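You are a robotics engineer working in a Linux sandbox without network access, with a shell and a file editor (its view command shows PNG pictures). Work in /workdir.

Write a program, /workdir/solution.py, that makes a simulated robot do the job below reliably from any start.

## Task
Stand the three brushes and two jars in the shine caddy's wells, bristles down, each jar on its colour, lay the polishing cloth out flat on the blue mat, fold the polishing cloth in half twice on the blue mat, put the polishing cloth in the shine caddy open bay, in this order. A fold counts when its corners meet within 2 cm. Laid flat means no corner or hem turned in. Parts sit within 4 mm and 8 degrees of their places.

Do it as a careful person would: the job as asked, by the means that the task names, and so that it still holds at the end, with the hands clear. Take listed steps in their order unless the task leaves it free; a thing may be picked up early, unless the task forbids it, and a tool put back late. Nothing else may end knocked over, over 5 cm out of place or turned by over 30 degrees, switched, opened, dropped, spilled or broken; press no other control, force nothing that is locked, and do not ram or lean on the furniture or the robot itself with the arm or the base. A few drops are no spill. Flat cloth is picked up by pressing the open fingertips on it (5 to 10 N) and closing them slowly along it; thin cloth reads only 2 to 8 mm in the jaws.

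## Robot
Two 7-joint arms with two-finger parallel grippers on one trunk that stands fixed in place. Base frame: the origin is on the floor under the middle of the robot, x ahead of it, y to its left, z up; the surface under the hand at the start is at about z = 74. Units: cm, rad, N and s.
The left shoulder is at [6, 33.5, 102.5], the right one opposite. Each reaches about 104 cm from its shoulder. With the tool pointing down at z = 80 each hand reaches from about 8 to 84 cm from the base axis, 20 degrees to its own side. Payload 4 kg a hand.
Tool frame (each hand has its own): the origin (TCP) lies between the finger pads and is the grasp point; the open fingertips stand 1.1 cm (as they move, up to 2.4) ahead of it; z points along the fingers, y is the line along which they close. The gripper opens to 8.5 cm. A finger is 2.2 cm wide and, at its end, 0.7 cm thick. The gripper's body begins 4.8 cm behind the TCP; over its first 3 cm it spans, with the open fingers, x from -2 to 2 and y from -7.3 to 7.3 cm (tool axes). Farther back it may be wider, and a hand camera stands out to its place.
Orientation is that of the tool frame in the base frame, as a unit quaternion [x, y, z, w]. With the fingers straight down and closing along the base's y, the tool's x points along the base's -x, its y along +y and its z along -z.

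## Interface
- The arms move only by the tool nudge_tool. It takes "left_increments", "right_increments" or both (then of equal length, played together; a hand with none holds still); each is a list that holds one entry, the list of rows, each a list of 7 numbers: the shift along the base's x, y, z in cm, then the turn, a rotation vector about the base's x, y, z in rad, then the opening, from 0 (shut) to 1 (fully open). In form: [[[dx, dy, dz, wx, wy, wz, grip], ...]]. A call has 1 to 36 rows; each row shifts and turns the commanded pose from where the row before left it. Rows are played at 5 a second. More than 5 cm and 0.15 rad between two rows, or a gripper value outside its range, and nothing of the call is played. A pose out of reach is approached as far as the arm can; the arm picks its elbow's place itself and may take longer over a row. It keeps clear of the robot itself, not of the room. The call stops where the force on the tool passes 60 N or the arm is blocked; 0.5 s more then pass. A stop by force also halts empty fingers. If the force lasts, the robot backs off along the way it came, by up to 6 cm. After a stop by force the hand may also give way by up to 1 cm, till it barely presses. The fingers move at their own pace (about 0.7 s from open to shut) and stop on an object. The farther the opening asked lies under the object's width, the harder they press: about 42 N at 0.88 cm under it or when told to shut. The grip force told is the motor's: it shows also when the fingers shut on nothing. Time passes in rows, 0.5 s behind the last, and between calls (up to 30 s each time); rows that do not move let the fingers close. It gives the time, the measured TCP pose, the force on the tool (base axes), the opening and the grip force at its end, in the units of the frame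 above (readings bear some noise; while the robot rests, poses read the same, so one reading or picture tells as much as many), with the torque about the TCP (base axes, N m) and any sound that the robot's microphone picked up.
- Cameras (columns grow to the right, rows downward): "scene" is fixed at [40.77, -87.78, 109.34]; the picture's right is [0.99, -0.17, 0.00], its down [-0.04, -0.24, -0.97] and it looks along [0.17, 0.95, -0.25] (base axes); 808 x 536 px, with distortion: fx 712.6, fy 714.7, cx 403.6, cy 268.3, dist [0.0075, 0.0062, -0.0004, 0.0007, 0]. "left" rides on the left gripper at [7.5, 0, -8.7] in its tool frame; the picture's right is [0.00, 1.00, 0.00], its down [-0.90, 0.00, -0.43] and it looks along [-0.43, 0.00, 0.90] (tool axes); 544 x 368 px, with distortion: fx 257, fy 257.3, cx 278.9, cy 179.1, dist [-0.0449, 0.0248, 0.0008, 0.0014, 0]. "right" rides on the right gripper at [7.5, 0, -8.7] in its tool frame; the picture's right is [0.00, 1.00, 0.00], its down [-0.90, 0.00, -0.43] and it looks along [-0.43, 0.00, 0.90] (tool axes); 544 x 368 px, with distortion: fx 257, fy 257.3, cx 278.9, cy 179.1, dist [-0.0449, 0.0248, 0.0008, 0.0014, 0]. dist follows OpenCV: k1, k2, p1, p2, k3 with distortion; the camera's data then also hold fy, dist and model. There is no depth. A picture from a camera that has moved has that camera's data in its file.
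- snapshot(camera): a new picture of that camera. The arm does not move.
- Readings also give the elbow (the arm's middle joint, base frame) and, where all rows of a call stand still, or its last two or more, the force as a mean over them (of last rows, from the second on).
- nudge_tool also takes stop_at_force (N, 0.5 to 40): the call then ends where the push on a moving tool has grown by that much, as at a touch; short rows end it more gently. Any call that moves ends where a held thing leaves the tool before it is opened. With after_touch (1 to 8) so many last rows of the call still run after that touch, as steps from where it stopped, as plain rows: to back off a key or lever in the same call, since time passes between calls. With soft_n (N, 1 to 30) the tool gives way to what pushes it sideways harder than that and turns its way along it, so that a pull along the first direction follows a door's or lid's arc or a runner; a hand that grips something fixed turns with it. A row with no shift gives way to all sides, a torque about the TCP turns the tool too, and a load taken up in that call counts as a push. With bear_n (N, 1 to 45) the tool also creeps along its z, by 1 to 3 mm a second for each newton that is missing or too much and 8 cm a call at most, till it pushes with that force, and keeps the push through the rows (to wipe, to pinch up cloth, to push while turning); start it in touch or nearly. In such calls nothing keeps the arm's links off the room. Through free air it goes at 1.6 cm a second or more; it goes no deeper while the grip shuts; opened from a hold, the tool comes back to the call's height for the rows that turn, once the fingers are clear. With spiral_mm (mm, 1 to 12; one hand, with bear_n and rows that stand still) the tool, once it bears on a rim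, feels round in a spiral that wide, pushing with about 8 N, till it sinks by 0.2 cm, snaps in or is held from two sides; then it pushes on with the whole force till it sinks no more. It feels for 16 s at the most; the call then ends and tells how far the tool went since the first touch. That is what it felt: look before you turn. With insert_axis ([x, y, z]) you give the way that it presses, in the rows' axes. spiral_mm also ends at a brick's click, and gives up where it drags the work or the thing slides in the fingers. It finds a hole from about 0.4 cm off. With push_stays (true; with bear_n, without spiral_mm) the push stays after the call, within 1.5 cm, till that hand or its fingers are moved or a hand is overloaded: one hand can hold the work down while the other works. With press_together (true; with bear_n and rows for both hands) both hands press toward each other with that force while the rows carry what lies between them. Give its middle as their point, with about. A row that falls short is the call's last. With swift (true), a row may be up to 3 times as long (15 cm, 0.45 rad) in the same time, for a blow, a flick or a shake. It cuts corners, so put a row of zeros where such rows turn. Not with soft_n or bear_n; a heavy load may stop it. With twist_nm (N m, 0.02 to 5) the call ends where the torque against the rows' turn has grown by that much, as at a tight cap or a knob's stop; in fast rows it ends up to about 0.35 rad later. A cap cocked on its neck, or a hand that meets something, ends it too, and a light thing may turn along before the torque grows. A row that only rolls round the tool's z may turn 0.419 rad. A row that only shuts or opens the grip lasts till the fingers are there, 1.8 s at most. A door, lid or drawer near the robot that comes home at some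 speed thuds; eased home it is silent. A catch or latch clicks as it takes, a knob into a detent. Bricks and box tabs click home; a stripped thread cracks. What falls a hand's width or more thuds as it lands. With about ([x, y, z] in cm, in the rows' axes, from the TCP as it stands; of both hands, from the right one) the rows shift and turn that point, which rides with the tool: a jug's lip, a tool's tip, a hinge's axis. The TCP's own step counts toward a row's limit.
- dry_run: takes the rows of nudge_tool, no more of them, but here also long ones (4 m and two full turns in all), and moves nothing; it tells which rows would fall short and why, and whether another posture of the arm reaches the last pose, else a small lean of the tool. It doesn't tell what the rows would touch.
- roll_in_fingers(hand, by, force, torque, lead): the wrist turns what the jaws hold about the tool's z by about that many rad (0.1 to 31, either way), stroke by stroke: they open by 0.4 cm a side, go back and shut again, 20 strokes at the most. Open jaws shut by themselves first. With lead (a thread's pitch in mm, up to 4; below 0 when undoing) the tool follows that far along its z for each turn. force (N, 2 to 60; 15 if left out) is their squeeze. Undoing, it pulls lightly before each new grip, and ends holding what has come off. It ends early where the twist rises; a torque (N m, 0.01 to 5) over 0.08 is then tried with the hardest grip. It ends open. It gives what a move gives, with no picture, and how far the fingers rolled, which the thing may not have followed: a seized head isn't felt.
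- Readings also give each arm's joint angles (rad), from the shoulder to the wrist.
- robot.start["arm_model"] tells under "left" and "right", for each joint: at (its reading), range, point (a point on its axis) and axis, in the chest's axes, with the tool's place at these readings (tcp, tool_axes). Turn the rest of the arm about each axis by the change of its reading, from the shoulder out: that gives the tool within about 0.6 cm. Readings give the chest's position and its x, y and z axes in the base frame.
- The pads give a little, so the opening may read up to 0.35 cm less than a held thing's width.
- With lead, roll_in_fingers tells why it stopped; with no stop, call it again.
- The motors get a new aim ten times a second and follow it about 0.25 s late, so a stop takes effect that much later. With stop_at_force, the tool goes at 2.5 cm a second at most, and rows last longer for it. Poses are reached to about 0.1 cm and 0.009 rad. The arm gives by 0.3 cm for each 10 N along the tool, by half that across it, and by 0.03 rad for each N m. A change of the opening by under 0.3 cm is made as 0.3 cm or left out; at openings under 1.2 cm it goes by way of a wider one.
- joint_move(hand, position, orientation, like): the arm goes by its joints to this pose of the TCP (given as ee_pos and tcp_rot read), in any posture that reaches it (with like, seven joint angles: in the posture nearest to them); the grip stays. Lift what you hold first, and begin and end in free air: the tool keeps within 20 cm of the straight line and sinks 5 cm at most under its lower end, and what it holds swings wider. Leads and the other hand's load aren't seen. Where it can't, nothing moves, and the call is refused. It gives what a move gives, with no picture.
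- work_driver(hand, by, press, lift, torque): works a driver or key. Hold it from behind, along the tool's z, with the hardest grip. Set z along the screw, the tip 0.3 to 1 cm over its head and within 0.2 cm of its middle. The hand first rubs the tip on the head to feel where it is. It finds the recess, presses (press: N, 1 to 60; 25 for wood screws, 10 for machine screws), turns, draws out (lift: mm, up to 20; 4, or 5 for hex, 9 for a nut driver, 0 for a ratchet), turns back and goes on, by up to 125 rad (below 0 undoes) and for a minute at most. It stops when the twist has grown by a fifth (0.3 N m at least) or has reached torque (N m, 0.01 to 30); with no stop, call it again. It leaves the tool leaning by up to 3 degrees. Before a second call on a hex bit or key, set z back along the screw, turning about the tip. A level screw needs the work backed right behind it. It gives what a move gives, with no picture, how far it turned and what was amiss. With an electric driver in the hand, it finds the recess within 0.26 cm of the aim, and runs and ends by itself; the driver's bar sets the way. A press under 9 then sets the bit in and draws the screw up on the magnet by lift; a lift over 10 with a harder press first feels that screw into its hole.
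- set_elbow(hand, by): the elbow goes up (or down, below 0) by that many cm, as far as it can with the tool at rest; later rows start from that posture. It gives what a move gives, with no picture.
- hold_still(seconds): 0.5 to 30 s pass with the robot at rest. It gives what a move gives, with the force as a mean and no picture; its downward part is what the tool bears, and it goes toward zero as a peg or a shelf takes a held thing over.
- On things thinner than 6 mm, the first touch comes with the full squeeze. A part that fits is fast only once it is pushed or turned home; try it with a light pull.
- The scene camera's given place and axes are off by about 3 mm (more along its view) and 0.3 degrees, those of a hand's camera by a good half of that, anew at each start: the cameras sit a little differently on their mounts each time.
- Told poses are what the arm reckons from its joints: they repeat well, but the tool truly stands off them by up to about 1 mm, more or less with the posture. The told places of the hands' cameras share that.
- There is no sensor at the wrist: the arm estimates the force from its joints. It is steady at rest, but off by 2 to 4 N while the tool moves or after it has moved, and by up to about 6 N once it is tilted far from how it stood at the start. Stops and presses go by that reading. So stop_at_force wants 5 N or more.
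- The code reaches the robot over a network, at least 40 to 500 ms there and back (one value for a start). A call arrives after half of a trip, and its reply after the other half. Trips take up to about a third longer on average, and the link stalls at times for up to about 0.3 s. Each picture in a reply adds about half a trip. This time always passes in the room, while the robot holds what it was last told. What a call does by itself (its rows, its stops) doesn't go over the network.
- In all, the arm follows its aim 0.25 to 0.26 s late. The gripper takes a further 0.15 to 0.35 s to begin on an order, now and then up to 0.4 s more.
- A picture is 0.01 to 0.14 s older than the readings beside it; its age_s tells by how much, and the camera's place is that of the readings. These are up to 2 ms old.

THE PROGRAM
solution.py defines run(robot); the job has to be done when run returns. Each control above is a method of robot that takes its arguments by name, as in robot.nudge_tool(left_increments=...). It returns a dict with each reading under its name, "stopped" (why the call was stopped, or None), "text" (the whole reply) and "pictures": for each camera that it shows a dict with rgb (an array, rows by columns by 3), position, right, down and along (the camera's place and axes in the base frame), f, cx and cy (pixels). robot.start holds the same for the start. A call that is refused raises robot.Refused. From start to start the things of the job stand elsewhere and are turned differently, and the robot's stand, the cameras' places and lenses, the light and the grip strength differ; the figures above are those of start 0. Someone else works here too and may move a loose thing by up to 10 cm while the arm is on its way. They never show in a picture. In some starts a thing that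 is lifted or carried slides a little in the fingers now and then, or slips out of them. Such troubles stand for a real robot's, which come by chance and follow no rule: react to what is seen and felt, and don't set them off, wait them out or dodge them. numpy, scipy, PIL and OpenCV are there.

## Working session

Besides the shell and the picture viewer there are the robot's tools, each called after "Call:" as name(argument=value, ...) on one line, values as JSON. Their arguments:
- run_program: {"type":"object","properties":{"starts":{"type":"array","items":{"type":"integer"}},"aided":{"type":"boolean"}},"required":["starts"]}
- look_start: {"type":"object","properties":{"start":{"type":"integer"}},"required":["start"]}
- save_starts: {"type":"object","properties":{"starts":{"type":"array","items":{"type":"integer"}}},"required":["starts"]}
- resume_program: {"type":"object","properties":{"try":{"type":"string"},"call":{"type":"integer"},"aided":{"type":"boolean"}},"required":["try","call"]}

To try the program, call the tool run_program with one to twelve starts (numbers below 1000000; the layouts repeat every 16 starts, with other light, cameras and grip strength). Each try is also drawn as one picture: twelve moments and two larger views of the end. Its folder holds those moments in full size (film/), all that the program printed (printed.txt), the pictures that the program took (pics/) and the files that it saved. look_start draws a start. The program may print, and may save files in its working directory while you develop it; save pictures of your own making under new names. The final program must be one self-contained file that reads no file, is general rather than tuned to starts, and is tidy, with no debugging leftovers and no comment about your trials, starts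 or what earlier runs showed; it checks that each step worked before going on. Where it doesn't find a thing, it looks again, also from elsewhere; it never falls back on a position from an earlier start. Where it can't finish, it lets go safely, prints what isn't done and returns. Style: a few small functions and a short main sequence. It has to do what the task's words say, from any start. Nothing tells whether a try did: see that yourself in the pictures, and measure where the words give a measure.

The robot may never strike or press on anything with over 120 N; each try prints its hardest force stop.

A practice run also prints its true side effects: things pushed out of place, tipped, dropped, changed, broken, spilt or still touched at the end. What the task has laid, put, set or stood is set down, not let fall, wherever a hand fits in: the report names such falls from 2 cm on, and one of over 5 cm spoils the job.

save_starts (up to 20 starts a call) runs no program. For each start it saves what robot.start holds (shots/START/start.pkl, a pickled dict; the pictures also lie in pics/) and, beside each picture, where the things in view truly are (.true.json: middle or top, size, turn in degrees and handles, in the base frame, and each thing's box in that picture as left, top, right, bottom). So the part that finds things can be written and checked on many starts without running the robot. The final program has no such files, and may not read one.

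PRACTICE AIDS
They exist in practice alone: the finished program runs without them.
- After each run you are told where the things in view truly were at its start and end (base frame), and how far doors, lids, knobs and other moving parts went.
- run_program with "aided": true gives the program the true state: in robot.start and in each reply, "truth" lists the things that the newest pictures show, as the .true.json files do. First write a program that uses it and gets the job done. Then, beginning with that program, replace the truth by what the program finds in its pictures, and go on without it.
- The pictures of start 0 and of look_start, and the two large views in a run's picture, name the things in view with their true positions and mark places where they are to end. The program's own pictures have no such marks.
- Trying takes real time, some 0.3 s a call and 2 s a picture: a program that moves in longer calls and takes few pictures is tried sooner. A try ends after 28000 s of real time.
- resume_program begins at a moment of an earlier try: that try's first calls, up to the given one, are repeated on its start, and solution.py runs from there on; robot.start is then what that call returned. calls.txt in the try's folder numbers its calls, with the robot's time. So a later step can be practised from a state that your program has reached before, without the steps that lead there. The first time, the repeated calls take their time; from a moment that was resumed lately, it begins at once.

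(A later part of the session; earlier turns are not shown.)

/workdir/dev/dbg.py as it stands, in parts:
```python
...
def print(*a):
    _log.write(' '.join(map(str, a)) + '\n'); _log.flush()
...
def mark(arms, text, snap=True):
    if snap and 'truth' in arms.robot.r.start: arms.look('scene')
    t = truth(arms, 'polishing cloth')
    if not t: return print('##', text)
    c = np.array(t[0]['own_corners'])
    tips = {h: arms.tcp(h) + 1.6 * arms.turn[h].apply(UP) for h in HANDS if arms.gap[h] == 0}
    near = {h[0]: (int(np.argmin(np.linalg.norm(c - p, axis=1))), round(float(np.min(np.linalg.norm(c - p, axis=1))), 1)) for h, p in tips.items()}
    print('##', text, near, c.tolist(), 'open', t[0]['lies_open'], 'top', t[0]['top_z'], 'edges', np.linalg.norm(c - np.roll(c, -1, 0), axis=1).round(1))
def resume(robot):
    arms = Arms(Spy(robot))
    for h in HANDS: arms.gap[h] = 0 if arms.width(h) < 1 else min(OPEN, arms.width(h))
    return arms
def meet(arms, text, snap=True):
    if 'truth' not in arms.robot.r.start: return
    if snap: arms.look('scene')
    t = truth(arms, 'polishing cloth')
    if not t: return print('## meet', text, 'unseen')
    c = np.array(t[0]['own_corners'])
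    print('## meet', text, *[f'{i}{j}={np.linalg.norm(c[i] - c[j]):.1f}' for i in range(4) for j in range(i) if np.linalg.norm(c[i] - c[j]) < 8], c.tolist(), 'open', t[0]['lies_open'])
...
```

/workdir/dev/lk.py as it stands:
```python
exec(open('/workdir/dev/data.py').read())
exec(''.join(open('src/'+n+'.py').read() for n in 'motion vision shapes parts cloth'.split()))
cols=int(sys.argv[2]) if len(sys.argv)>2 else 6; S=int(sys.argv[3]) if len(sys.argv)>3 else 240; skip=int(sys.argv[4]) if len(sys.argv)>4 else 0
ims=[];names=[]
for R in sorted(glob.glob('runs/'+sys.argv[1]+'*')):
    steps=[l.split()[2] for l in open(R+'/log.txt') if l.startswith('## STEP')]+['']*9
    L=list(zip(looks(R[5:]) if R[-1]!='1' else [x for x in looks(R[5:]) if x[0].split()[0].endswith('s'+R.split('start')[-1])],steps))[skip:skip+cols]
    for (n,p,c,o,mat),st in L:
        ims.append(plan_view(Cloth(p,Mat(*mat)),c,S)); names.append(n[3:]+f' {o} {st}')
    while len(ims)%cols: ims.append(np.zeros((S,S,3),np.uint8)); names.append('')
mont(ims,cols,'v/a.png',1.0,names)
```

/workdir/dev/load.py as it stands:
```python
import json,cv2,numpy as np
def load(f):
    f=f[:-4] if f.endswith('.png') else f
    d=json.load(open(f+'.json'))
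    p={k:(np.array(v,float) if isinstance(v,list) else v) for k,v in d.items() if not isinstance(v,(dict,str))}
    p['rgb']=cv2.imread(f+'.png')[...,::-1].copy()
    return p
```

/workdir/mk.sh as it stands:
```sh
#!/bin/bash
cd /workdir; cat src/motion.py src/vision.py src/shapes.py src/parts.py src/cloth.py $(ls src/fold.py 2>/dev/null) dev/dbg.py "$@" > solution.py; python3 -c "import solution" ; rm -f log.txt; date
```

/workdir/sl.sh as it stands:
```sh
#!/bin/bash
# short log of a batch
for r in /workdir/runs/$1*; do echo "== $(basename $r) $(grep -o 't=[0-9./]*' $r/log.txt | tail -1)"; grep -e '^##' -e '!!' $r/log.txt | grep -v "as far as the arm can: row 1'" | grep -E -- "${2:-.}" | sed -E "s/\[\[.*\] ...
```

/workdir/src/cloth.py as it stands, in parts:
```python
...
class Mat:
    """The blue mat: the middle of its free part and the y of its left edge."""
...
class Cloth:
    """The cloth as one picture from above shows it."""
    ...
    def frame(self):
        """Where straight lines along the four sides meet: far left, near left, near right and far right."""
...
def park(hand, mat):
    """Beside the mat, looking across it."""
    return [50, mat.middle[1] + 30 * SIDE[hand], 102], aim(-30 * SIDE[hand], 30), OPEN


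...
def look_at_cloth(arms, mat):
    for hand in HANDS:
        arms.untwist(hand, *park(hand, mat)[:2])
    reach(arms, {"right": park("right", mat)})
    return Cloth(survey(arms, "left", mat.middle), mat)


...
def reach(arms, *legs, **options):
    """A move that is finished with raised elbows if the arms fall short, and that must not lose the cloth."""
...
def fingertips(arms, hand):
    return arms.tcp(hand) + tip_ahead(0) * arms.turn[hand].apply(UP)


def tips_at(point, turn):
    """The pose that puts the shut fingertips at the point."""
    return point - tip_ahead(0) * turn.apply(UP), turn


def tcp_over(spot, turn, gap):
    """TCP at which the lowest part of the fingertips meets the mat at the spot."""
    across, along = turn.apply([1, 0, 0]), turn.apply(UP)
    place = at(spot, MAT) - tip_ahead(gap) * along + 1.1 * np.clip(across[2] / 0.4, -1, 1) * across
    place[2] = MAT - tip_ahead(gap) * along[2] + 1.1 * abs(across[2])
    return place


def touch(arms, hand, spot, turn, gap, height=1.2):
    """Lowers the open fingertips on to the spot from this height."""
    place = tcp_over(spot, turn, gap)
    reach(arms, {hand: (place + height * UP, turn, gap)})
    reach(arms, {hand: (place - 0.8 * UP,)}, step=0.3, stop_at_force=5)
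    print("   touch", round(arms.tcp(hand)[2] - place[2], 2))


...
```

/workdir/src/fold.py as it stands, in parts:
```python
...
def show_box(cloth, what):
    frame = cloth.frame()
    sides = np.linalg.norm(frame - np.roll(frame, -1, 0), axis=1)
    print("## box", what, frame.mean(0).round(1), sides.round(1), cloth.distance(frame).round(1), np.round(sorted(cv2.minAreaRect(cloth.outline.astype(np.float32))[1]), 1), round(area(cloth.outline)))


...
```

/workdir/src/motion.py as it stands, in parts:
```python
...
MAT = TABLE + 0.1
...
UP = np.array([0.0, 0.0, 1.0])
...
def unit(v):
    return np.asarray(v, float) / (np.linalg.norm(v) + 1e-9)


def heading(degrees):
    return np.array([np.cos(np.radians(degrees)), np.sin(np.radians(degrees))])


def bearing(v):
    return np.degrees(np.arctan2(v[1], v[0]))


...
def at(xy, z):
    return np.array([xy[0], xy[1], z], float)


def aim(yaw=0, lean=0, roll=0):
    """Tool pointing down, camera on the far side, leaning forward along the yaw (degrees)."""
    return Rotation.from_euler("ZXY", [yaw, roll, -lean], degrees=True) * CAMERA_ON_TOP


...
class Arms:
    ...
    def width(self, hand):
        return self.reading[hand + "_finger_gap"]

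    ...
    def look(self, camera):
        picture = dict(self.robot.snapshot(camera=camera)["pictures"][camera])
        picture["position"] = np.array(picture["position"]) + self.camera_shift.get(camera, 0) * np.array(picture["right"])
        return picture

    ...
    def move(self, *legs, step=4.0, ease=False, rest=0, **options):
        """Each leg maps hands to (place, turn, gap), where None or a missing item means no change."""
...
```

```bash
cd /workdir && ./sl.sh 046 'edge|look|STEP|trouble|took near' 1500; ./sl.sh 054 'look|STEP|trouble|edge|doubts' 1300
```

```text
== 046_start0 t=502.8/1227
look o0.34 ;trailed 31.1 flaws 0.87 {l:3, 2.0} o0.28 ;diagonal 39.5 {l:3, 2.0, r:1, 2.1} o0.15 ;laid diagonal {l:3, 2.1, r:1, 1.6} o0.47 ;took side {l:2, 0.4, r:1, 1.6} o0.46 ;edge 18.9 {l:2, 0.4, r:1, 2.1} o0.12 ;laid away {l:2, 0.4, r:1, 2.1} o0.69 ;look o0.72 ;took near 15.9 {l:3, 1.6, r:0, 4.9} o0.71 ;stretched 15.1 {l:3, 1.6, r:0, 5.9} o0.09 ;laid near {l:3, 1.5, r:0, 3.8} o0.77 ;look o0.78 ;took near 14.2 {l:3, 1.8, r:0, 2.9} o0.74 ;stretched 13.5 {l:3, 1.8, r:0, 3.4} o0.13 ;laid near {l:3, 1.9, r:0, 2.5} o0.7 ;look o0.73 ;took near 14.0 {l:3, 2.0, r:0, 3.2} o0.7 ;stretched 13.5 {l:3, 1.9, r:0, 3.3} o0.13 ;laid near {l:3, 1.9, r:0, 3.3} o0.69 ;look o0.71 ;trailed 35.7 flaws 0.62 {r:1, 2.7} o0.35 ;diagonal 36.8 {l:3, 1.3, r:1, 2.7} o0.18 ;laid diagonal {l:3, 1.3, r:1, 2.6} o0.46 ;took side {l:2, 0.8, r:1, 2.7} o0.47 ;edge 16.3 {l:2, 0.7, r:1, 2.7} o0.11 ;laid away {l:2, 0.8, r:1, 2.4} o0.78 ;look o0.79 ;took near 17.6 {l:3, 1.9, r:0, 1.5} o0.75 ;stretched 17.2 {l:3, 1.9, r:0, 1.4} o0.15 ;laid near {l:3, 1.8, r:0, 1.4} o0.75 ;

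== 046_start2 t=628.4/1607
look o0.26 ;trailed 28.4 flaws 0.81 {r:2, 5.8} o0.22 ;diagonal 34.2 {l:0, 1.3, r:2, 5.9} o0.13 ;trailed 36.7 flaws 1.05 {l:0, 1.2} o0.32 ;diagonal 39.8 {l:0, 1.5, r:2, 1.1} o0.12 ;laid diagonal {l:0, 1.3, r:2, 1.1} o0.47 ;took side {l:1, 2.3, r:2, 1.1} o0.47 ;edge 19.1 {l:1, 2.3, r:2, 1.1} o0.1 ;laid away {l:1, 2.5, r:2, 1.1} o0.57 ;look o0.61 ;took near 6.6 {l:0, 2.0, r:3, 3.6} o0.56 ;trouble the cloth slipped out of the fingers;look o0.29 ;trailed 21.6 flaws 1.77 {r:3, 7.6} o0.16 ;diagonal 30.5 {l:0, 2.8, r:1, 6.9} o0.15 ;trailed 32.6 flaws 0.81 {l:0, 2.7} o0.3 ;diagonal 38.2 {l:0, 2.8, r:2, 2.2} o0.16 ;laid diagonal {l:0, 2.9, r:2, 2.1} o0.44 ;took side {l:0, 2.9, r:3, 1.1} o0.49 ;edge 19.0 {l:0, 2.8, r:3, 1.1} o0.1 ;laid away {l:0, 2.7, r:3, 1.1} o0.7 ;look o0.73 ;took near 17.6 {l:1, 2.0, r:2, 2.3} o0.71 ;trouble the cloth slipped out of the fingers;look o0.27 ;trailed 32.2 flaws 0.61 {r:3, 2.2} o0.33 ;diagonal 38.8 {l:1, 1.9, r:3, 2.2} o0.2 ;laid diagonal {l:1, 1.9, r:3, 2.1} o0.46 ;took side {l:0, 1.0, r:3, 2.1} o0.46 ;edge 19.2 {l:0, 0.8, r:3, 2.1} o0.08 ;laid away {l:0, 1.0, r:3, 2.2} o0.82 ;look o0.84 ;took near 16.9 {l:1, 1.9, r:2, 1.4} o0.83 ;stretched 16.3 {l:1, 2.0, r:2, 1.5} o0.12 ;laid near {l:1, 2.1, r:2, 1.5} o0.85 ;

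== 046_start3 t=689.1/1874
look o0.27 ;trailed 32.1 flaws 0.20 {r:2, 6.1} o0.36 ;diagonal 35.5 {l:0, 1.3, r:2, 6.5} o0.15 ;laid diagonal {l:0, 1.2, r:2, 5.4} o0.48 ;took side {l:1, 1.1, r:2, 5.6} o0.5 ;edge 21.9 {l:1, 1.2, r:2, 6.5} o0.13 ;laid away {l:1, 1.1, r:2, 4.7} o0.73 ;look o0.75 ;took near 16.3 {l:0, 1.4, r:3, 3.4} o0.7 ;stretched 15.8 {l:0, 1.4, r:3, 5.3} o0.13 ;laid near {l:0, 1.3, r:3, 3.9} o0.72 ;look o0.74 ;took near 14.8 {l:0, 1.6, r:3, 3.3} o0.7 ;stretched 14.5 {l:0, 1.7, r:3, 5.4} o0.12 ;laid near {l:0, 1.5, r:3, 2.8} o0.68 ;look o0.71 ;took near 15.3 {l:0, 1.3, r:3, 2.9} o0.68 ;stretched 14.9 {l:0, 1.3, r:3, 3.4} o0.1 ;laid near {l:0, 1.3, r:3, 2.7} o0.69 ;look o0.7 ;trailed 22.7 flaws 2.12 {r:3, 2.4} o0.23 ;diagonal 25.9 {l:2, 1.5, r:3, 3.3} o0.2 ;trailed 25.5 flaws 1.48 {l:2, 1.5} o0.23 ;diagonal 33.3 {l:2, 1.6, r:0, 5.4} o0.2 ;trailed 27.3 flaws 1.41 {r:0, 5.2} o0.25 ;diagonal 29.1 {l:1, 1.8, r:0, 5.0} o0.19 ;trailed 24.4 flaws 1.05 {l:1, 1.7} o0.23 ;diagonal 28.5 {l:1, 1.8, r:0, 3.3} o0.18 ;trouble the cloth does not open;look o0.22 ;trailed 29.0 flaws 0.96 {l:2, 1.6} o0.22 ;diagonal 31.9 {l:2, 1.5, r:0, 5.9} o0.14 ;trailed 27.8 flaws 0.94 {r:0, 5.6} o0.24 ;diagonal 32.2 {l:2, 1.0, r:0, 5.8} o0.15 ;trailed 30.1 flaws 0.72 {l:2, 1.0} o0.26 ;diagonal 38.4 {l:2, 1.0, r:0, 2.7} o0.15 ;laid diagonal {l:2, 1.0, r:0, 2.9} o0.44 ;took side {l:2, 1.1, r:1, 1.5} o0.46 ;trouble the cloth slipped out of the fingers;

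== 046_start5 t=598.5/1515
look o0.27 ;trailed 24.6 flaws 1.09 {l:0, 2.0} o0.23 ;diagonal 28.9 {l:0, 2.0, r:1, 3.1} o0.09 ;trailed 31.7 flaws 1.01 {r:1, 2.9} o0.29 ;diagonal 36.5 {l:3, 3.9, r:1, 2.9} o0.22 ;laid diagonal {l:3, 3.8, r:1, 3.0} o0.49 ;took side {l:3, 3.7, r:0, 0.9} o0.5 ;edge 16.1 {l:3, 3.8, r:0, 0.9} o0.09 ;laid away {l:3, 3.2, r:0, 0.9} o0.66 ;look o0.66 ;took near 15.6 {l:2, 2.6, r:1, 1.3} o0.64 ;stretched 15.7 {l:2, 3.2, r:1, 1.3} o0.14 ;laid near {l:2, 2.8, r:1, 1.5} o0.76 ;look o0.82 ;took near 18.6 {l:2, 2.2, r:1, 1.6} o0.77 ;stretched 18.4 {l:2, 2.7, r:1, 1.6} o0.13 ;laid near {l:2, 2.1, r:1, 1.6} o0.83 ;look o0.85 ;took near 19.0 {l:2, 2.4, r:1, 1.9} o0.8 ;stretched 18.3 {l:2, 2.3, r:1, 2.0} o0.15 ;laid near {l:2, 2.3, r:1, 1.6} o0.78 ;look o0.82 ;trailed 36.6 flaws 0.58 {r:0, 0.8} o0.4 ;diagonal 40.4 {l:2, 2.3, r:0, 0.8} o0.12 ;laid diagonal {l:2, 2.4, r:0, 0.7} o0.51 ;took side {l:3, 2.4, r:0, 0.8} o0.51 ;trouble the cloth slipped out of the fingers;look o0.37 ;trailed 24.8 flaws 1.06 {r:2, 2.8} o0.27 ;diagonal 30.2 {l:3, 2.8, r:2, 3.0} o0.13 ;trailed 33.3 flaws 0.88 {l:3, 2.8} o0.33 ;diagonal 36.2 {l:3, 2.8, r:1, 1.2} o0.16 ;laid diagonal {l:3, 2.8, r:1, 1.2} o0.47 ;took side {l:3, 2.8, r:0, 0.9} o0.54 ;edge 20.5 {l:3, 2.8, r:0, 0.8} o0.08 ;laid away {l:3, 2.9, r:0, 0.9} o0.85 ;

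== 046_start6 t=238.8/541
look o0.26 ;trailed 28.4 flaws 0.18 {r:2, 5.4} o0.29 ;diagonal 33.8 {l:0, 2.2, r:2, 5.8} o0.11 ;trailed 34.9 flaws 0.42 {l:0, 2.1} o0.3 ;diagonal 40.3 {l:0, 2.0, r:2, 1.5} o0.12 ;laid diagonal {l:0, 2.1, r:2, 1.5} o0.5 ;took side {l:0, 2.1, r:3, 1.8} o0.48 ;edge 19.8 {l:0, 2.1, r:3, 1.8} o0.08 ;laid away {l:0, 2.1, r:3, 1.8} o0.81 ;look o0.82 ;took near 20.7 {l:1, 2.9, r:2, 1.3} o0.81 ;stretched 20.5 {l:1, 3.0, r:2, 1.2} o0.11 ;laid near {l:1, 2.9, r:2, 1.2} o0.94 ;look o0.95 ;

== 046_start9 t=600.9/1609
look o0.28 ;trailed 25.1 flaws 0.20 {l:0, 2.0} o0.26 ;diagonal 38.9 {l:0, 2.1, r:2, 1.9} o0.16 ;laid diagonal {l:0, 2.0, r:2, 1.7} o0.44 ;took side {l:0, 2.0, r:3, 0.7} o0.42 ;edge 17.2 {l:0, 2.1, r:3, 0.6} o0.09 ;laid away {l:0, 2.1, r:3, 0.7} o0.72 ;look o0.75 ;took near 19.6 {l:1, 2.2, r:2, 2.3} o0.71 ;stretched 18.7 {l:1, 2.7, r:2, 2.3} o0.15 ;laid near {l:1, 2.1, r:2, 2.2} o0.85 ;look o0.88 ;took near 18.8 {l:1, 2.0, r:2, 2.0} o0.83 ;stretched 18.5 {l:1, 2.8, r:2, 1.9} o0.14 ;laid near {l:1, 2.1, r:2, 2.0} o0.84 ;look o0.86 ;took near 18.6 {l:1, 1.6, r:2, 2.1} o0.83 ;stretched 18.4 {l:1, 1.8, r:2, 2.2} o0.16 ;laid near {l:1, 1.7, r:2, 1.9} o0.84 ;look o0.84 ;trailed 24.3 flaws 0.67 {r:2, 2.5} o0.23 ;diagonal 34.8 {l:0, 1.1, r:2, 2.5} o0.21 ;trailed 28.9 flaws 2.21 {l:0, 1.2} o0.25 ;diagonal 32.6 {l:0, 1.1, r:2, 1.3} o0.21 ;trailed 27.9 flaws 0.42 {r:2, 1.2} o0.25 ;diagonal 31.9 {l:0, 1.9, r:2, 1.2} o0.18 ;trailed 31.7 flaws 0.80 {l:0, 1.9} o0.3 ;diagonal 40.3 {l:0, 1.9, r:2, 1.4} o0.16 ;laid diagonal {l:0, 1.9, r:2, 1.4} o0.41 ;took side {l:0, 1.9, r:3, 0.5} o0.39 ;edge 19.1 {l:0, 1.8, r:3, 0.5} o0.1 ;laid away {l:0, 1.9, r:3, 0.7} o0.73 ;look o0.75 ;took near 19.4 {l:1, 2.0, r:2, 2.8} o0.72 ;stretched 20.0 {l:1, 2.0, r:2, 2.8} o0.15 ;laid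 near {l:1, 2.1, r:2, 2.9} o0.83 ;

== 054_start0 t=428.0/904
look o0.34 ;doubts 10.9 10.9 11.9;STEP tips tips;edge 12.6 {l:0, 2.8, r:1, 2.2} o0.13 ;hanging 12.6 {l:0, 2.8, r:1, 2.2} o0.11 ;look o0.29 ;doubts 8.7 10.9 11.0;STEP tips tips;edge 28.2 {l:3, 2.2, r:2, 1.6} o0.11 ;hanging 28.2 {l:3, 2.2, r:2, 1.4} o0.1 ;look o0.83 ;doubts 4.2 2.8 3.8;STEP side left;took side 27.5 {l:0, 2.4, r:1, 1.5} o0.83 ;hanging 28.7 {l:0, 2.2, r:1, 1.5} o0.13 ;look o0.94 ;doubts 1.5 1.2 2.0;STEP towards near;took near 19.7 {l:2, 0.3, r:1, 2.4} o0.88 ;hanging 20.4 {l:2, 0.3, r:1, 2.5} o0.07 ;look o0.93 ;doubts 2.3 2.1 1.8;STEP away near;took near 20.2 {l:2, 1.0, r:1, 2.0} o0.94 ;hanging 20.9 {l:2, 0.9, r:1, 2.0} o0.08 ;look o0.94 ;doubts 2.7 1.8 3.6;STEP towards near;took near 18.5 {l:3, 1.7, r:0, 2.6} o0.93 ;hanging 18.3 {l:3, 1.7, r:0, 3.1} o0.09 ;look o0.95 ;doubts 2.2 1.1 1.8;STEP side left;took side 27.8 {l:2, 1.9, r:3, 1.6} o0.91 ;hanging 28.5 {l:2, 1.9, r:3, 1.5} o0.13 ;look o0.89 ;

== 054_start11 t=395.4/812
look o0.24 ;doubts 12.1 13.3 13.1;STEP tips tips;edge 23.4 {l:0, 2.9, r:1, 2.3} o0.14 ;hanging 23.4 {l:0, 3.0, r:1, 2.0} o0.14 ;look o0.59 ;doubts 4.8 4.6 8.1;STEP tips tips;edge 15.9 {l:2, 2.1, r:1, 2.2} o0.1 ;hanging 15.9 {l:2, 2.0, r:1, 2.7} o0.08 ;look o0.63 ;doubts 6.5 3.4 3.2;STEP side left;took side 24.8 {l:2, 1.0, r:3, 2.5} o0.63 ;hanging 25.5 {l:2, 0.9, r:3, 2.5} o0.13 ;look o0.92 ;doubts 1.1 1.2 2.6;STEP towards near;took near 18.7 {l:0, 0.4, r:3, 0.9} o0.9 ;hanging 19.1 {l:0, 0.4, r:3, 1.0} o0.12 ;look o0.95 ;doubts 3.0 2.8 1.4;STEP away near;took near 18.0 {l:0, 1.6, r:3, 1.5} o0.9 ;hanging 18.0 {l:0, 1.5, r:3, 1.4} o0.08 ;look o0.89 ;doubts 4.2 4.6 1.2;STEP side right;took side 28.5 {l:3, 1.4, r:2, 2.2} o0.88 ;hanging 28.7 {l:3, 1.4, r:2, 2.2} o0.12 ;look o0.96 ;doubts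 1.6 1.5 1.6;STEP towards near;took near 20.4 {l:1, 2.0, r:2, 1.9} o0.94 ;hanging 20.8 {l:1, 2.2, r:2, 1.9} o0.08 ;look o0.96 ;

== 054_start2 t=415.1/961
look o0.26 ;doubts 12.4 13.1 15.2;STEP tips tips;edge 16.6 {l:0, 2.6, r:2, 12.0} o0.15 ;hanging 16.6 {l:0, 2.7, r:2, 12.2} o0.13 ;look o0.33 ;doubts 5.6 12.2 15.0;STEP tips tips;edge 30.9 {l:3, 2.5, r:1, 11.3} o0.18 ;hanging 30.9 {l:3, 2.8, r:2, 10.6} o0.17 ;look o0.45 ;doubts 10.1 8.3 2.8;STEP side right;took side 30.2 {l:3, 1.4, r:1, 9.0} o0.45 ;hanging 28.8 {l:3, 1.7, r:1, 8.8} o0.19 ;look o0.48 ;doubts 9.0 6.8 2.5;STEP side right;took side 28.6 {l:3, 2.5, r:1, 8.6} o0.48 ;hanging 28.7 {l:3, 2.9, r:1, 8.6} o0.19 ;look o0.54 ;doubts 9.1 7.1 4.0;STEP side right;took side 29.2 {l:3, 2.6, r:2, 9.1} o0.51 ;hanging 28.8 {l:3, 2.7, r:2, 8.9} o0.18 ;look o0.54 ;doubts 9.4 5.9 2.2;STEP side right;took side 29.2 {l:3, 2.4, r:1, 9.0} o0.55 ;hanging 28.7 {l:3, 2.8, r:2, 9.3} o0.19 ;look o0.61 ;doubts 9.3 4.6 2.4;STEP side right;took side 28.6 {l:3, 2.6, r:2, 9.8} o0.61 ;hanging 28.6 {l:3, 2.8, r:2, 9.6} o0.17 ;look o0.65 ;

== 054_start3 t=289.2/469
look o0.27 ;doubts 10.1 14.6 10.6;STEP tips tips;edge 28.1 {l:0, 2.1, r:1, 2.2} o0.11 ;hanging 28.1 {l:0, 2.1, r:0, 26.6} o0.15 ;look o0.39 ;doubts 3.5 10.9 16.5;STEP towards near;trouble the hands cannot get there;look o0.39 ;doubts 3.9 12.5 17.0;STEP away near;trouble the hands cannot get there;look o0.39 ;doubts 3.8 11.1 17.0;STEP towards near;trouble the hands cannot get there;look o0.39 ;doubts 3.3 10.8 17.3;STEP away near;trouble the hands cannot get there;look o0.4 ;doubts 3.4 10.7 17.1;STEP towards near;trouble the hands cannot get there;look o0.4 ;doubts 3.5 9.8 17.1;STEP away near;trouble the hands cannot get there;look o0.4 ;

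== 054_start4 t=399.5/816
look o0.25 ;doubts 11.6 11.7 16.8;STEP tips tips;edge 28.9 {l:0, 2.5, r:2, 10.0} o0.17 ;hanging 28.9 {l:0, 2.5, r:2, 9.9} o0.15 ;look o0.48 ;doubts 12.6 6.7 4.7;STEP tips tips;trouble the cloth slipped out of the fingers;look o0.29 ;doubts 16.3 5.0 7.8;STEP tips tips;trouble the cloth slipped out of the fingers;look o0.31 ;doubts 7.4 11.2 12.6;STEP tips tips;trouble the cloths corner is not where it was;look o0.27 ;doubts 5.7 10.5 12.3;STEP tips tips;trouble the cloths corner is not where it was;look o0.26 ;doubts 5.9 10.1 12.4;STEP tips tips;trouble the cloths corner is not where it was;look o0.27 ;doubts 8.4 13.7 12.2;STEP tips tips;edge 24.4 {l:2, 2.4, r:0, 9.7} o0.17 ;hanging 24.4 {l:2, 2.5, r:0, 11.3} o0.17 ;look o0.25 ;

== 054_start5 t=409.7/846
look o0.27 ;doubts 10.2 11.7 15.4;STEP tips tips;edge 11.5 {l:0, 2.7, r:1, 11.2} o0.11 ;hanging 11.5 {l:0, 2.5, r:1, 11.7} o0.13 ;look o0.41 ;doubts 6.4 12.0 9.6;STEP tips tips;edge 17.9 {l:3, 2.3, r:2, 8.6} o0.13 ;hanging 17.9 {l:3, 2.2, r:2, 8.4} o0.12 ;look o0.57 ;doubts 5.5 5.3 9.2;STEP tips tips;edge 17.8 {l:0, 1.8, r:1, 6.3} o0.12 ;hanging 17.8 {l:0, 1.8, r:1, 6.7} o0.11 ;look o0.55 ;doubts 2.0 7.4 9.1;STEP towards near;took near 20.0 {l:3, 2.1, r:2, 4.6} o0.57 ;hanging 20.9 {l:3, 2.2, r:2, 4.3} o0.1 ;look o0.69 ;doubts 2.9 5.2 5.6;STEP away near;took near 20.3 {l:3, 1.9, r:2, 4.7} o0.68 ;hanging 21.0 {l:3, 1.9, r:2, 5.0} o0.11 ;look o0.7 ;doubts 3.9 6.6 8.2;STEP towards near;took near 20.0 {l:0, 2.0, r:1, 4.0} o0.69 ;hanging 21.0 {l:0, 2.7, r:1, 4.7} o0.17 ;look o0.86 ;doubts 3.0 5.7 6.6;STEP away near;took near 21.2 {l:0, 1.8, r:1, 3.9} o0.83 ;hanging 21.1 {l:0, 1.8, r:1, 5.7} o0.12 ;look o0.78 ;

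== 054_start6 t=387.8/796
look o0.26 ;doubts 13.8 13.3 12.2;STEP tips tips;edge 24.3 {l:0, 1.2, r:1, 2.3} o0.13 ;hanging 24.3 {l:0, 1.1, r:1, 2.2} o0.13 ;look o0.7 ;doubts 6.1 0.9 5.8;STEP side left;took side 28.8 {l:3, 2.2, r:2, 2.1} o0.65 ;hanging 28.8 {l:3, 2.3, r:2, 2.1} o0.11 ;look o0.96 ;doubts 1.3 1.2 2.2;STEP towards near;took near 20.3 {l:1, 1.5, r:2, 2.0} o0.91 ;hanging 20.7 {l:1, 1.5, r:2, 2.1} o0.09 ;look o0.96 ;doubts 2.5 2.0 2.5;STEP away near;took near 20.8 {l:1, 1.6, r:2, 1.9} o0.93 ;hanging 20.7 {l:1, 1.8, r:2, 3.1} o0.09 ;look o0.97 ;STEP flat;look o0.51 ;STEP f1;look o0.25 ;STEP f2;

== 054_start7 t=275.2/520
look o0.27 ;doubts 10.2 13.4 13.7;STEP tips tips;edge 11.0 {l:0, 2.3, r:1, 3.2} o0.13 ;hanging 11.0 {l:0, 2.5, r:1, 3.2} o0.13 ;look o0.26 ;doubts 9.9 9.3 11.2;STEP tips tips;trouble the cloths corner is not where it was;look o0.27 ;doubts 10.2 9.9 10.1;STEP tips tips;trouble the cloths corner is not where it was;look o0.26 ;doubts 10.1 10.5 10.3;STEP tips tips;trouble the cloths corner is not where it was;look o0.27 ;doubts 10.2 11.3 10.3;STEP tips tips;trouble the cloths corner is not where it was;look o0.26 ;doubts 13.3 7.7 14.0;STEP tips tips;trouble the cloth slipped out of the fingers;look o0.25 ;doubts 14.5 8.3 9.1;STEP tips tips;trouble the cloths corner is not where it was;look o0.25 ;

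== 054_start8 t=301.3/596
look o0.33 ;doubts 11.0 11.6 12.1;STEP tips tips;edge 27.0 {l:0, 1.2, r:1, 2.9} o0.12 ;hanging 27.0 {l:0, 1.2, r:1, 2.9} o0.1 ;look o0.78 ;doubts 5.2 1.1 3.1;STEP side left;trouble the cloth slipped out of the fingers;look o0.78 ;doubts 5.0 1.1 3.1;STEP side left;took side 29.3 {l:3, 1.9, r:2, 1.0} o0.75 ;hanging 28.8 {l:3, 1.9, r:2, 0.9} o0.16 ;look o0.95 ;STEP flat;look o0.5 ;STEP f1;look o0.28 ;STEP f2;look o0.27 ;STEP f3;

== 054_start9 t=483.4/1040
look o0.28 ;doubts 10.3 13.8 12.1;STEP tips tips;edge 13.6 {l:0, 2.1, r:1, 2.3} o0.13 ;hanging 13.6 {l:0, 2.1, r:1, 2.3} o0.12 ;look o0.31 ;doubts 10.0 7.1 9.6;STEP tips tips;edge 8.6 {l:2, 2.0, r:2, 10.7} o0.11 ;hanging 8.6 {l:2, 2.1, r:2, 10.7} o0.1 ;look o0.32 ;doubts 14.8 4.7 5.6;STEP tips tips;trouble the cloth could not be pinched;look o0.33 ;doubts 15.6 5.2 6.2;STEP tips tips;trouble the cloth slipped out of the fingers;look o0.32 ;doubts 13.0 6.3 8.9;STEP tips tips;trouble the cloth slipped out of the fingers;look o0.23 ;doubts 11.8 11.5 12.1;STEP tips tips;edge 11.1 {l:0, 3.6, r:1, 10.4} o0.16 ;hanging 11.1 {l:0, 3.6, r:1, 9.8} o0.13 ;look o0.3 ;doubts 9.8 9.1 11.7;STEP tips tips;edge 14.7 {l:3, 2.7, r:2, 10.9} o0.16 ;hanging 14.7 {l:3, 2.7, r:2, 11.5} o0.14 ;look o0.31 ;
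```

```bash
cd /workdir && python3 dev/lk.py '054' 8 190 0 && python3 -c "
import cv2; print(cv2.imread('v/a.png').shape)"
```

```text
(1900, 1520, 3)
```

View /workdir/v/a.png

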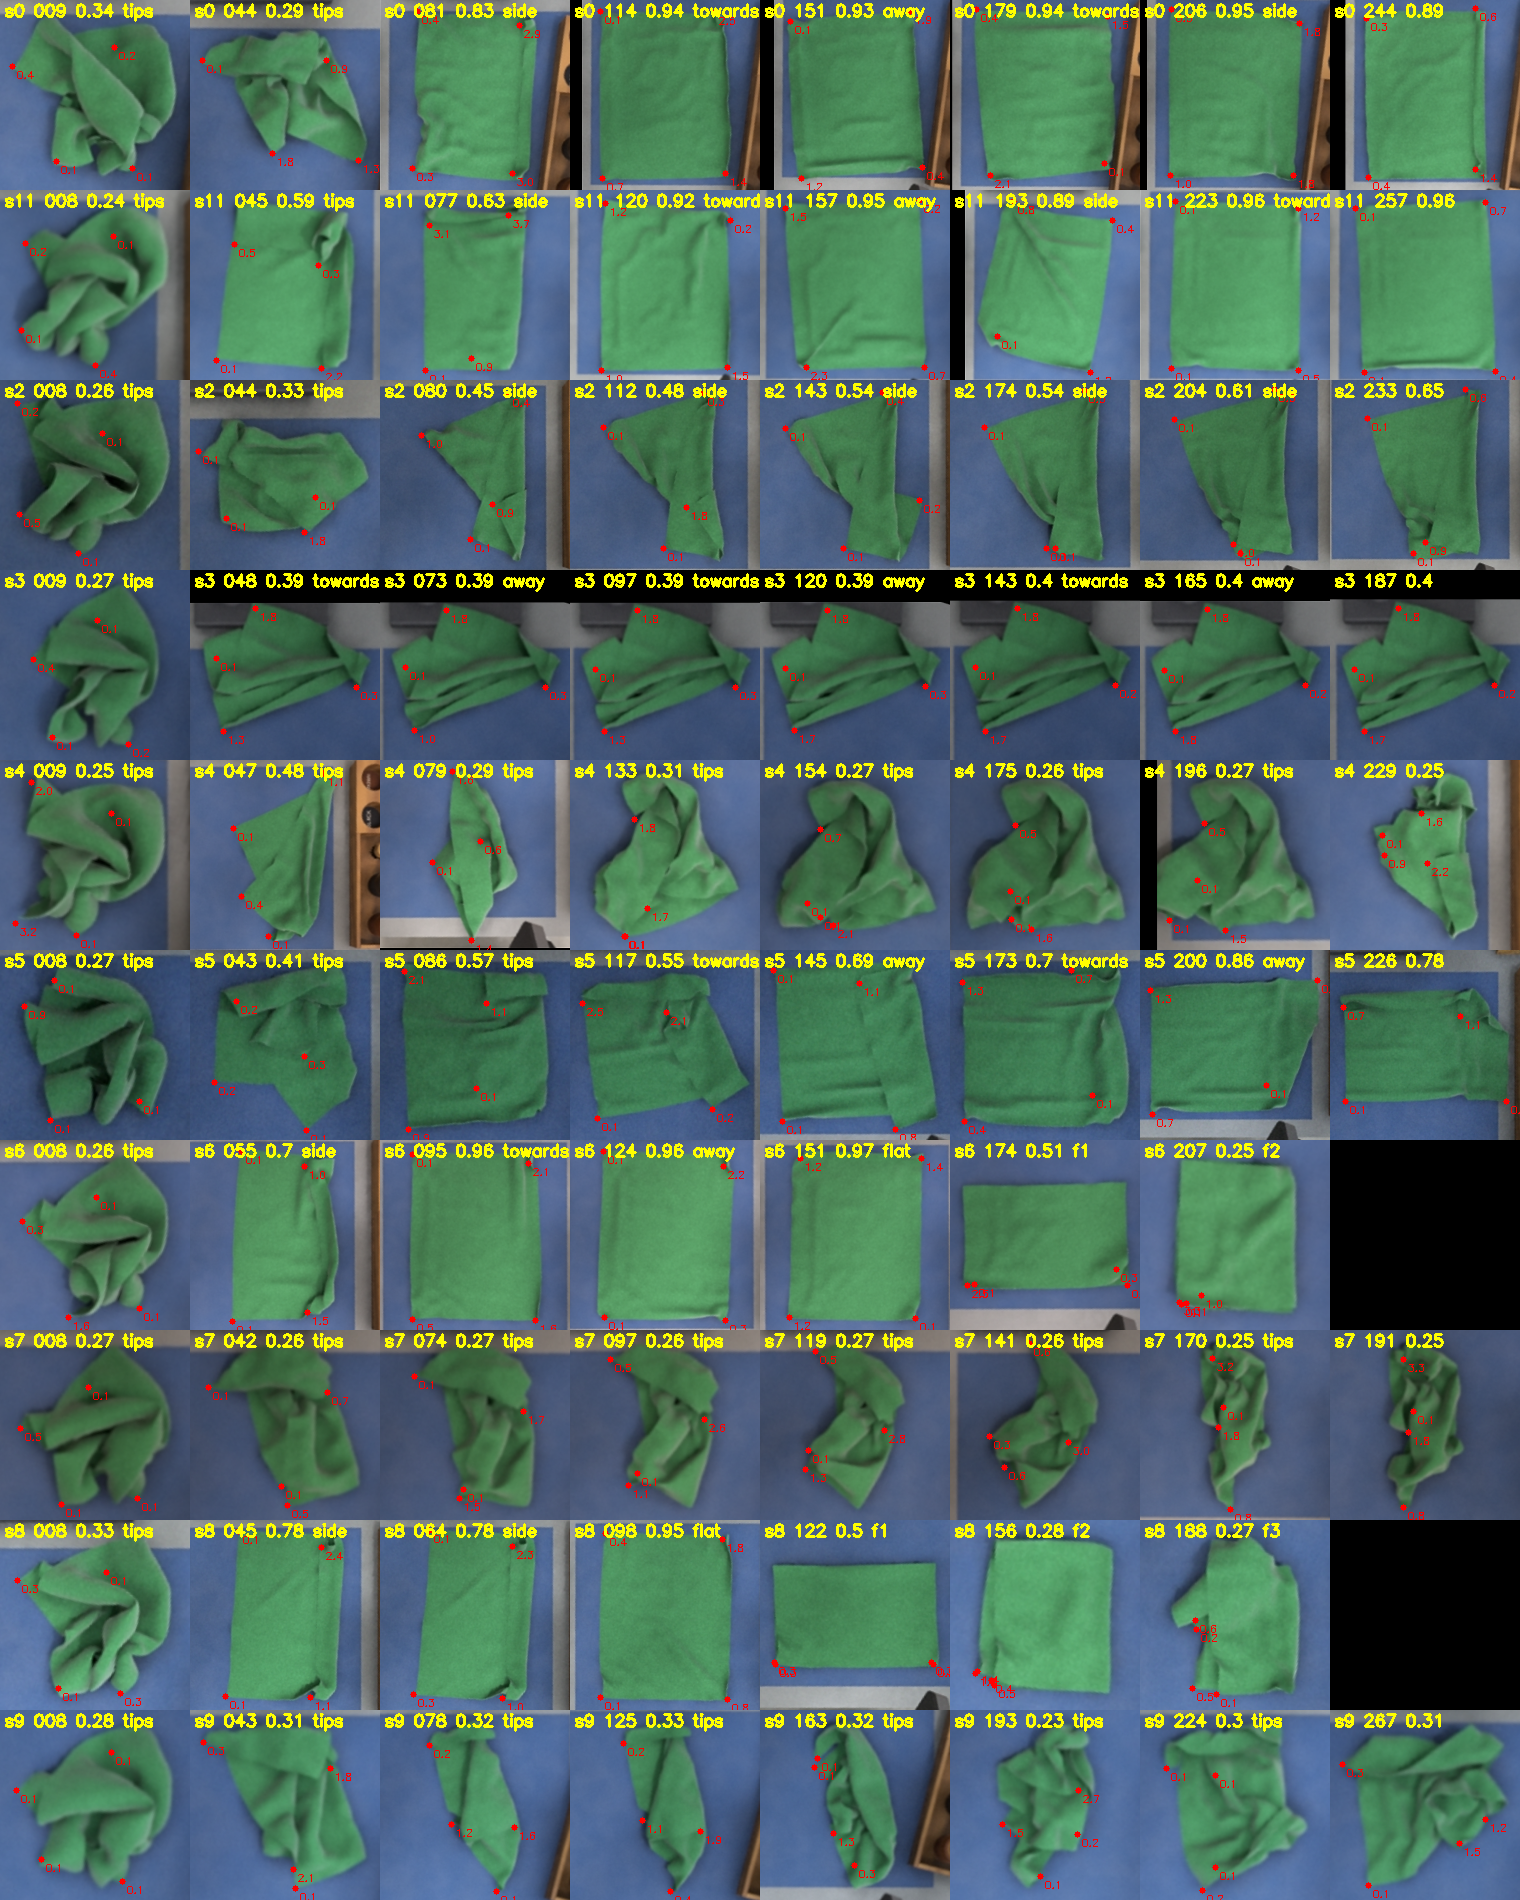

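```bash
cd /workdir && for s in 6 8; do echo == $s; grep -n -E "^## (mat|STEP|meet|box|w |FAILED|flat)" runs/054_start$s/log.txt | tail -22 | cut -c1-260; grep -B3 "## STEP f" runs/054_start$s/log.txt | grep snap; done; cat dev/data.py | head -40; cat r.sh
```

```text
== 6
130:## w l 0.2
139:## w r 0.2
155:## flat? [70.5  2.3] [32.9 25.5 31.3 25.2] [0.2 1.2 0.3 1.3] 0.3 -1.8 808
157:## STEP away near
170:## w l 0.2
179:## w r 0.2
194:## flat? [71.7  3.4] [33.1 25.4 32.4 25.2] [1.7 0.2 1.  0.2] 0.2 -1.0 822
195:## STEP flat
206:## w l 0.23
212:## w r 0.2
216:## meet hang1 10=4.4 32=1.7 [[49.9, 15.4, 77.4], [54.0, 13.9, 78.0], [54.1, -9.4, 77.4], [53.0, -8.2, 77.9]] open 0.1
225:## STEP f1
226:## meet fold1 10=2.7 32=3.0 [[56.2, 15.3, 76.6], [56.3, 14.1, 74.2], [56.2, -10.1, 74.2], [58.7, -8.4, 74.4]] open 0.51
227:## box 1 [64.   2.9] [16.3 25.8 16.5 25.5] [0.1 0.5 0.6 0.1] [16.7 26.1] 420
246:## w l 0.4
253:## w r 0.16
257:## meet hang2 10=2.8 20=3.2 21=1.3 30=3.9 31=1.9 32=2.9 [[56.7, 14.8, 77.1], [56.9, 12.0, 77.4], [56.3, 11.7, 76.3], [58.5, 11.5, 78.2]] open 0.1
268:## STEP f2
269:## meet fold2 10=2.3 20=3.2 21=1.2 30=3.4 31=1.8 32=2.6 [[56.9, 6.4, 77.4], [56.8, 5.6, 75.2], [56.7, 6.2, 74.2], [57.7, 4.0, 75.1]] open 0.25
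270:## box 2 [64.4  0.2] [16.3 13.4 16.2 12.7] [0.4 0.7 0.4 0.7] [13.5 16.7] 210
282:## w l 0.04
284:## FAILED the hems could not be pinched
[127] snap scene
[147] snap left
[148] snap scene
[177] snap left
[178] snap scene
== 8
108:## w l 0.48
124:## flat? [71.2  3.3] [32.2 25.2 31.9 25.1] [0.8 0.9 0.2 0.9] 0.2 -1.8 796
125:## STEP flat
136:## w l 0.2
142:## w r 0.2
146:## meet hang1 10=1.3 32=3.0 [[52.6, 14.7, 76.7], [53.2, 13.9, 77.6], [52.0, -10.0, 77.1], [54.0, -7.8, 77.1]] open 0.08
155:## STEP f1
156:## meet fold1 10=0.4 32=0.7 [[56.1, 15.6, 74.4], [55.8, 15.4, 74.4], [55.8, -10.0, 75.0], [56.0, -9.7, 74.4]] open 0.5
157:## box 1 [63.6  2.6] [16.1 26.  16.6 25.8] [0.  0.5 0.4 0. ] [16.7 26.3] 424
176:## w l 0.28
183:## w r 0.24
187:## meet hang2 10=1.7 20=2.3 21=1.9 30=0.5 31=1.4 32=1.8 [[57.4, 11.6, 75.8], [57.5, 11.2, 77.4], [56.1, 10.0, 76.8], [57.2, 11.2, 76.0]] open 0.11
198:## STEP f2
199:## meet fold2 10=2.1 20=2.6 21=0.7 30=0.5 31=2.1 32=2.6 [[58.1, 7.6, 75.5], [57.1, 6.1, 74.5], [56.5, 5.8, 74.6], [57.8, 7.9, 75.3]] open 0.28
200:## box 2 [64.5  0. ] [16.5 14.9 16.7 13.4] [0.7 1.4 0.2 0.7] [14.7 16.8] 229
212:## w l 0.16
219:## w r 0.0
226:## w r 0.2
230:## meet hang3 21=3.6 30=1.2 [[65.2, 7.1, 74.4], [56.1, 9.1, 81.2], [56.8, 9.7, 77.7], [64.0, 7.0, 74.2]] open 0.14
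241:## STEP f3
242:## meet moved 21=3.1 30=1.2 32=7.5 [[65.2, 7.1, 74.7], [55.9, 4.5, 74.2], [56.6, 7.5, 74.6], [64.1, 7.0, 74.3]] open 0.27
243:## box 3 [65.7  1.4] [19.6 12.8 18.8 15.5] [5.5 0.1 1.3 2.3] [16. 20.] 231
[81] snap scene
[101] snap left
[102] snap scene
[131] snap left
[132] snap scene
[160] snap left
[161] snap scene
import sys,glob,os,re,ast,cv2,numpy as np
sys.path[:0]=['.','dev']
from load import *; from mont import *
def looks(pattern, mark='look'):
    """(name, picture, true corners, open, mat) for each survey picture."""
    out=[]
    for R in sorted(glob.glob('runs/'+pattern+'*')):
        files=sorted([x for x in glob.glob(R+'/pics/*.png') if '000_' not in x],key=lambda x:int(os.path.basename(x).split('_')[0]))
        lines=open(R+'/log.txt').read().split('\n'); snaps=[]; mat=None
        off=len(files)-sum('] snap ' in x for x in lines)
        for l in lines:
            m=re.match(r'\[(\d+)\] snap (\w+)',l)
            if m: snaps.append(m.group(2))
            m=re.match(r'## mat \[\s*(\S+)\s+(\S+)\s*\] (\S+)',l)
            if m: mat=([float(m.group(1)),float(m.group(2))],float(m.group(3)))
            if l.startswith('## '+mark) and '[[' in l:
                k=len(snaps)-1
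                while snaps[k]=='scene': k-=1
                f=files[k+off]
                out.append((R[5:8]+'s'+R.split('start')[-1]+' '+os.path.basename(f)[:3],load(f),np.array(ast.literal_eval(re.search(r'\[\[.*\]\]',l).group(0))),float(re.search(r'open (\S+)',l).group(1)),mat))
    return out
def plan_view(cloth,corners,size=370,span=None,marks=()):
    P=cloth.plan; c=(cloth.outline.min(0)+cloth.outline.max(0))/2; span=span or np.ptp(cloth.outline,axis=0).max()+4
    k=size/span
    px=lambda p:(int(size/2-(p[1]-c[1])*k),int(size/2-(p[0]-c[0])*k))
    u,v=np.meshgrid(np.arange(size),np.arange(size))
    X=(c[0]-(v-size/2)/k-P.low[0])/P.cell; Y=(c[1]-(u-size/2)/k-P.low[1])/P.cell
    im=cv2.remap(P.rgb[...,::-1].copy(),X.astype(np.float32),Y.astype(np.float32),cv2.INTER_CUBIC)
    for i,p in enumerate(corners):
        cv2.circle(im,px(p),3,(0,0,255),-1); cv2.putText(im,f'{p[2]-74.1:.1f}',(px(p)[0]+4,px(p)[1]+12),0,0.35,(0,0,255),1)
    for p,t in marks:
        cv2.circle(im,px(p),6,(0,255,255),1); cv2.putText(im,t,(px(p)[0]-10,px(p)[1]-8),0,0.4,(255,255,255),1)
    return im
#!/bin/bash
cd /workdir; R=$(ls -d runs/* | tail -1); echo $R; grep -v '^\[.*snap' $R/log.txt | grep -e '^##' -e '!!' ${2:+-e "$2"} | grep -v "as far as the arm can: row 1'" | sed -E 's/^## meet (\[[^]]*\]).*/   meet \1/; s/ top [0-9.]+//; s/, approached as far as the arm can//' | tr -d "'" | cut -c1-200 | tail -${1:-30}
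```

```bash
cd /workdir && grep "## mat" runs/054_start6/log.txt runs/054_start8/log.txt; tail -n +170 runs/054_start6/calls.txt | head -45 | cut -c1-100; sed -n 216,222p runs/054_start6/log.txt | cut -c1-100; sed -n 257,268p runs/054_start6/log.txt | cut -c1-100
cat > dev/e25.py <<'EOF'
def take_edge(arms, hand, edge, inward, turn, depth=2.0, press=0.2):
    gap = depth + 1.0
    touch(arms, hand, edge + (depth - gap / 2) * inward, turn, gap, 3)
    place = arms.place[hand] - press * UP
    legs = [{hand: (place + at((gap - g) / 2 * inward, 0), None, g)} for g in np.linspace(gap, 1.4, 4)]
    arms.move(*legs, {hand: (place + at((gap / 2 - 0.25) * inward, 0), None, 0)}, rest=2)
    arms.move({hand: (arms.place[hand] + (0.5 + press) * UP,)})
    print("## w", hand[0], arms.width(hand))
def run(robot):
    arms = resume(robot)
    mat = Mat([70.8, 2.9], 20.9)
    print('## mat', mat.middle, mat.left)
    cloth = Cloth(arms.look('left'), mat, MAT + 0.5); mark(arms, 'look'); print('## STEP a'); meet(arms, 'start', False)
    fl, nl, nr, fr = cloth.frame()
    reach(arms, {'left': park('left', mat)})
    along = unit(fr - nr); inward = heading(bearing(along) + 90)
    edge = (nr + fr) / 2
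    turn = aim(bearing(along), 5, -6)
    reach(arms, {'right': (tcp_over(edge, turn, 5) + [-4, 0, 6], turn, 5)})
    rim = Cloth(arms.look('right'), mat, MAT + 0.4).rims
    rim = rim[(np.abs((rim - edge) @ along) < 1.5) & (np.abs((rim - edge) @ inward) < 3)]
    print('## edge', edge, np.median(rim, 0))
    edge = edge + np.median((rim - edge) @ inward) * inward
    take_edge(arms, 'right', edge, inward, turn)
    arms.look('right'); meet(arms, 'gripped')
    p = fingertips(arms, 'right')
    T = lambda dy, h, roll=0: {'right': tips_at(at(p[:2] + dy * inward, MAT + h), aim(bearing(along), 5, roll))}
    reach(arms, T(2, 5), T(7, 11), T(9, 15), step=1.5, rest=3)
    arms.look('right'); meet(arms, 'hanging')
    reach(arms, T(14, 15), ease=True, step=1.5, rest=3)
    reach(arms, T(13, 11), T(10, 9), T(5, 4), T(2.5, 1.0), step=1.5)
    meet(arms, 'laid')
    arms.move({'right': (None, None, 2.5)}, rest=1)
    reach(arms, {'right': (arms.place['right'] + 8 * UP,)})
    cloth = look_at_cloth(arms, mat); mark(arms, 'look'); print('## STEP b'); meet(arms, 'moved', False); show_box(cloth, 3)
EOF
./mk.sh dev/e25.py; python3 - <<'EOF'
exec(open('/workdir/src/motion.py').read())
for r in (-6,6):
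    t=aim(0,5,r); print(r,t.apply([0,1,0]),t.apply(UP))
EOF
```

```text
runs/054_start6/log.txt:## mat [71.   3.1] 20.800000000000004
runs/054_start8/log.txt:## mat [70.9  2.7] 20.6
170 347.5 s snapshot
171 351.5 s nudge_tool
172 353.1 s nudge_tool
173 355.1 s nudge_tool
174 361.2 s joint_move
175 363.3 s nudge_tool
176 366.4 s nudge_tool
177 366.6 s snapshot
178 366.9 s snapshot
179 369.7 s nudge_tool
180 369.9 s snapshot
181 374.0 s set_elbow
182 375.0 s set_elbow
183 377.4 s nudge_tool
184 379.1 s nudge_tool
185 385.2 s nudge_tool
186 386.1 s nudge_tool
187 387.8 s nudge_tool
## meet hang1 10=4.4 32=1.7 [[49.9, 15.4, 77.4], [54.0, 13.9, 78.0], [54.1, -9.4, 77.4], [53.0, -8.2
[142] t=297.3/587 l p=[70.4, 14.18, 77.97] a=[-90, 25, -2] f=[0.2, -1.4, 0.2] gap=0.23 e=[44, 35, 12
[143] t=299.0/591 l p=[70.4, 14.15, 78.02] a=[-90, 25, -2] f=[1.0, -1.2, 0.1] gap=2.52 e=[44, 35, 12
[144] t=300.7/594 l p=[67.51, 20.98, 92.69] a=[-90, 25, -2] f=[1.6, -0.5, -1.6] gap=2.52 e=[38, 39, 
[145] t=303.2/595 r p=[49.99, -26.97, 102.01] a=[30, 30, 0] f=[2.5, 2.6, 2.9] gap=8.48 e=[9, -35, 14
[146] t=306.0/597 l p=[58.65, 7.61, 110.03] a=[-20, 30, 0] f=[0.3, -0.4, -0.3] gap=8.51 e=[15, 24, 1
[147] snap left
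## meet hang2 10=2.8 20=3.2 21=1.3 30=3.9 31=1.9 32=2.9 [[56.7, 14.8, 77.1], [56.9, 12.0, 77.4], [56
[171] t=351.5/737 l p=[55.08, -6.01, 77.67] a=[0, 47, 22] f=[-0.8, 0.3, 0.4] gap=0.36 e=[23, 1, 124]
[172] t=353.1/741 l p=[55.08, -5.99, 77.68] a=[0, 47, 22] f=[-0.7, 0.2, 0.3] gap=1.96 e=[23, 1, 124]
[173] t=355.1/745 l p=[51.06, 0.06, 87.75] a=[0, 47, 22] f=[-1.2, 0.6, 0.2] gap=1.96 e=[19, 8, 133] 
## untwist left [1.108, 0.747, 0.065, 1.799, -1.908, -0.887, 1.276]
[174] t=361.2/750
[175] t=363.3/752 r p=[49.84, -26.89, 101.93] a=[30, 30, 0] f=[1.5, 1.2, 2.7] gap=8.51 e=[9, -35, 14
[176] t=366.4/755 l p=[58.76, 7.6, 110.12] a=[-20, 30, 0] f=[-0.6, 0.1, 0.2] gap=8.51 e=[19, 31, 142
[177] snap left
[178] snap scene
## look {} [[56.9, 6.4, 77.4], [56.8, 5.6, 75.2], [56.7, 6.2, 74.2], [57.7, 4.0, 75.1]] open 0.25 to
## STEP f2
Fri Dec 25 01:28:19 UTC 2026
-6 [ 0.         -0.9945219   0.10452846] [ 0.08715574 -0.1041307  -0.99073744]
6 [ 0.         -0.9945219  -0.10452846] [ 0.08715574  0.1041307  -0.99073744]
```

```bash
cd /workdir && sed -i 's/turn = aim(bearing(along), 5, -6)/turn = aim(bearing(along), 5, 6)/; s/Mat(\[70.8, 2.9\], 20.9)/Mat([71, 3.1], 20.8)/' dev/e25.py && ./mk.sh dev/e25.py
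```

```text
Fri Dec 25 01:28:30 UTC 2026
```

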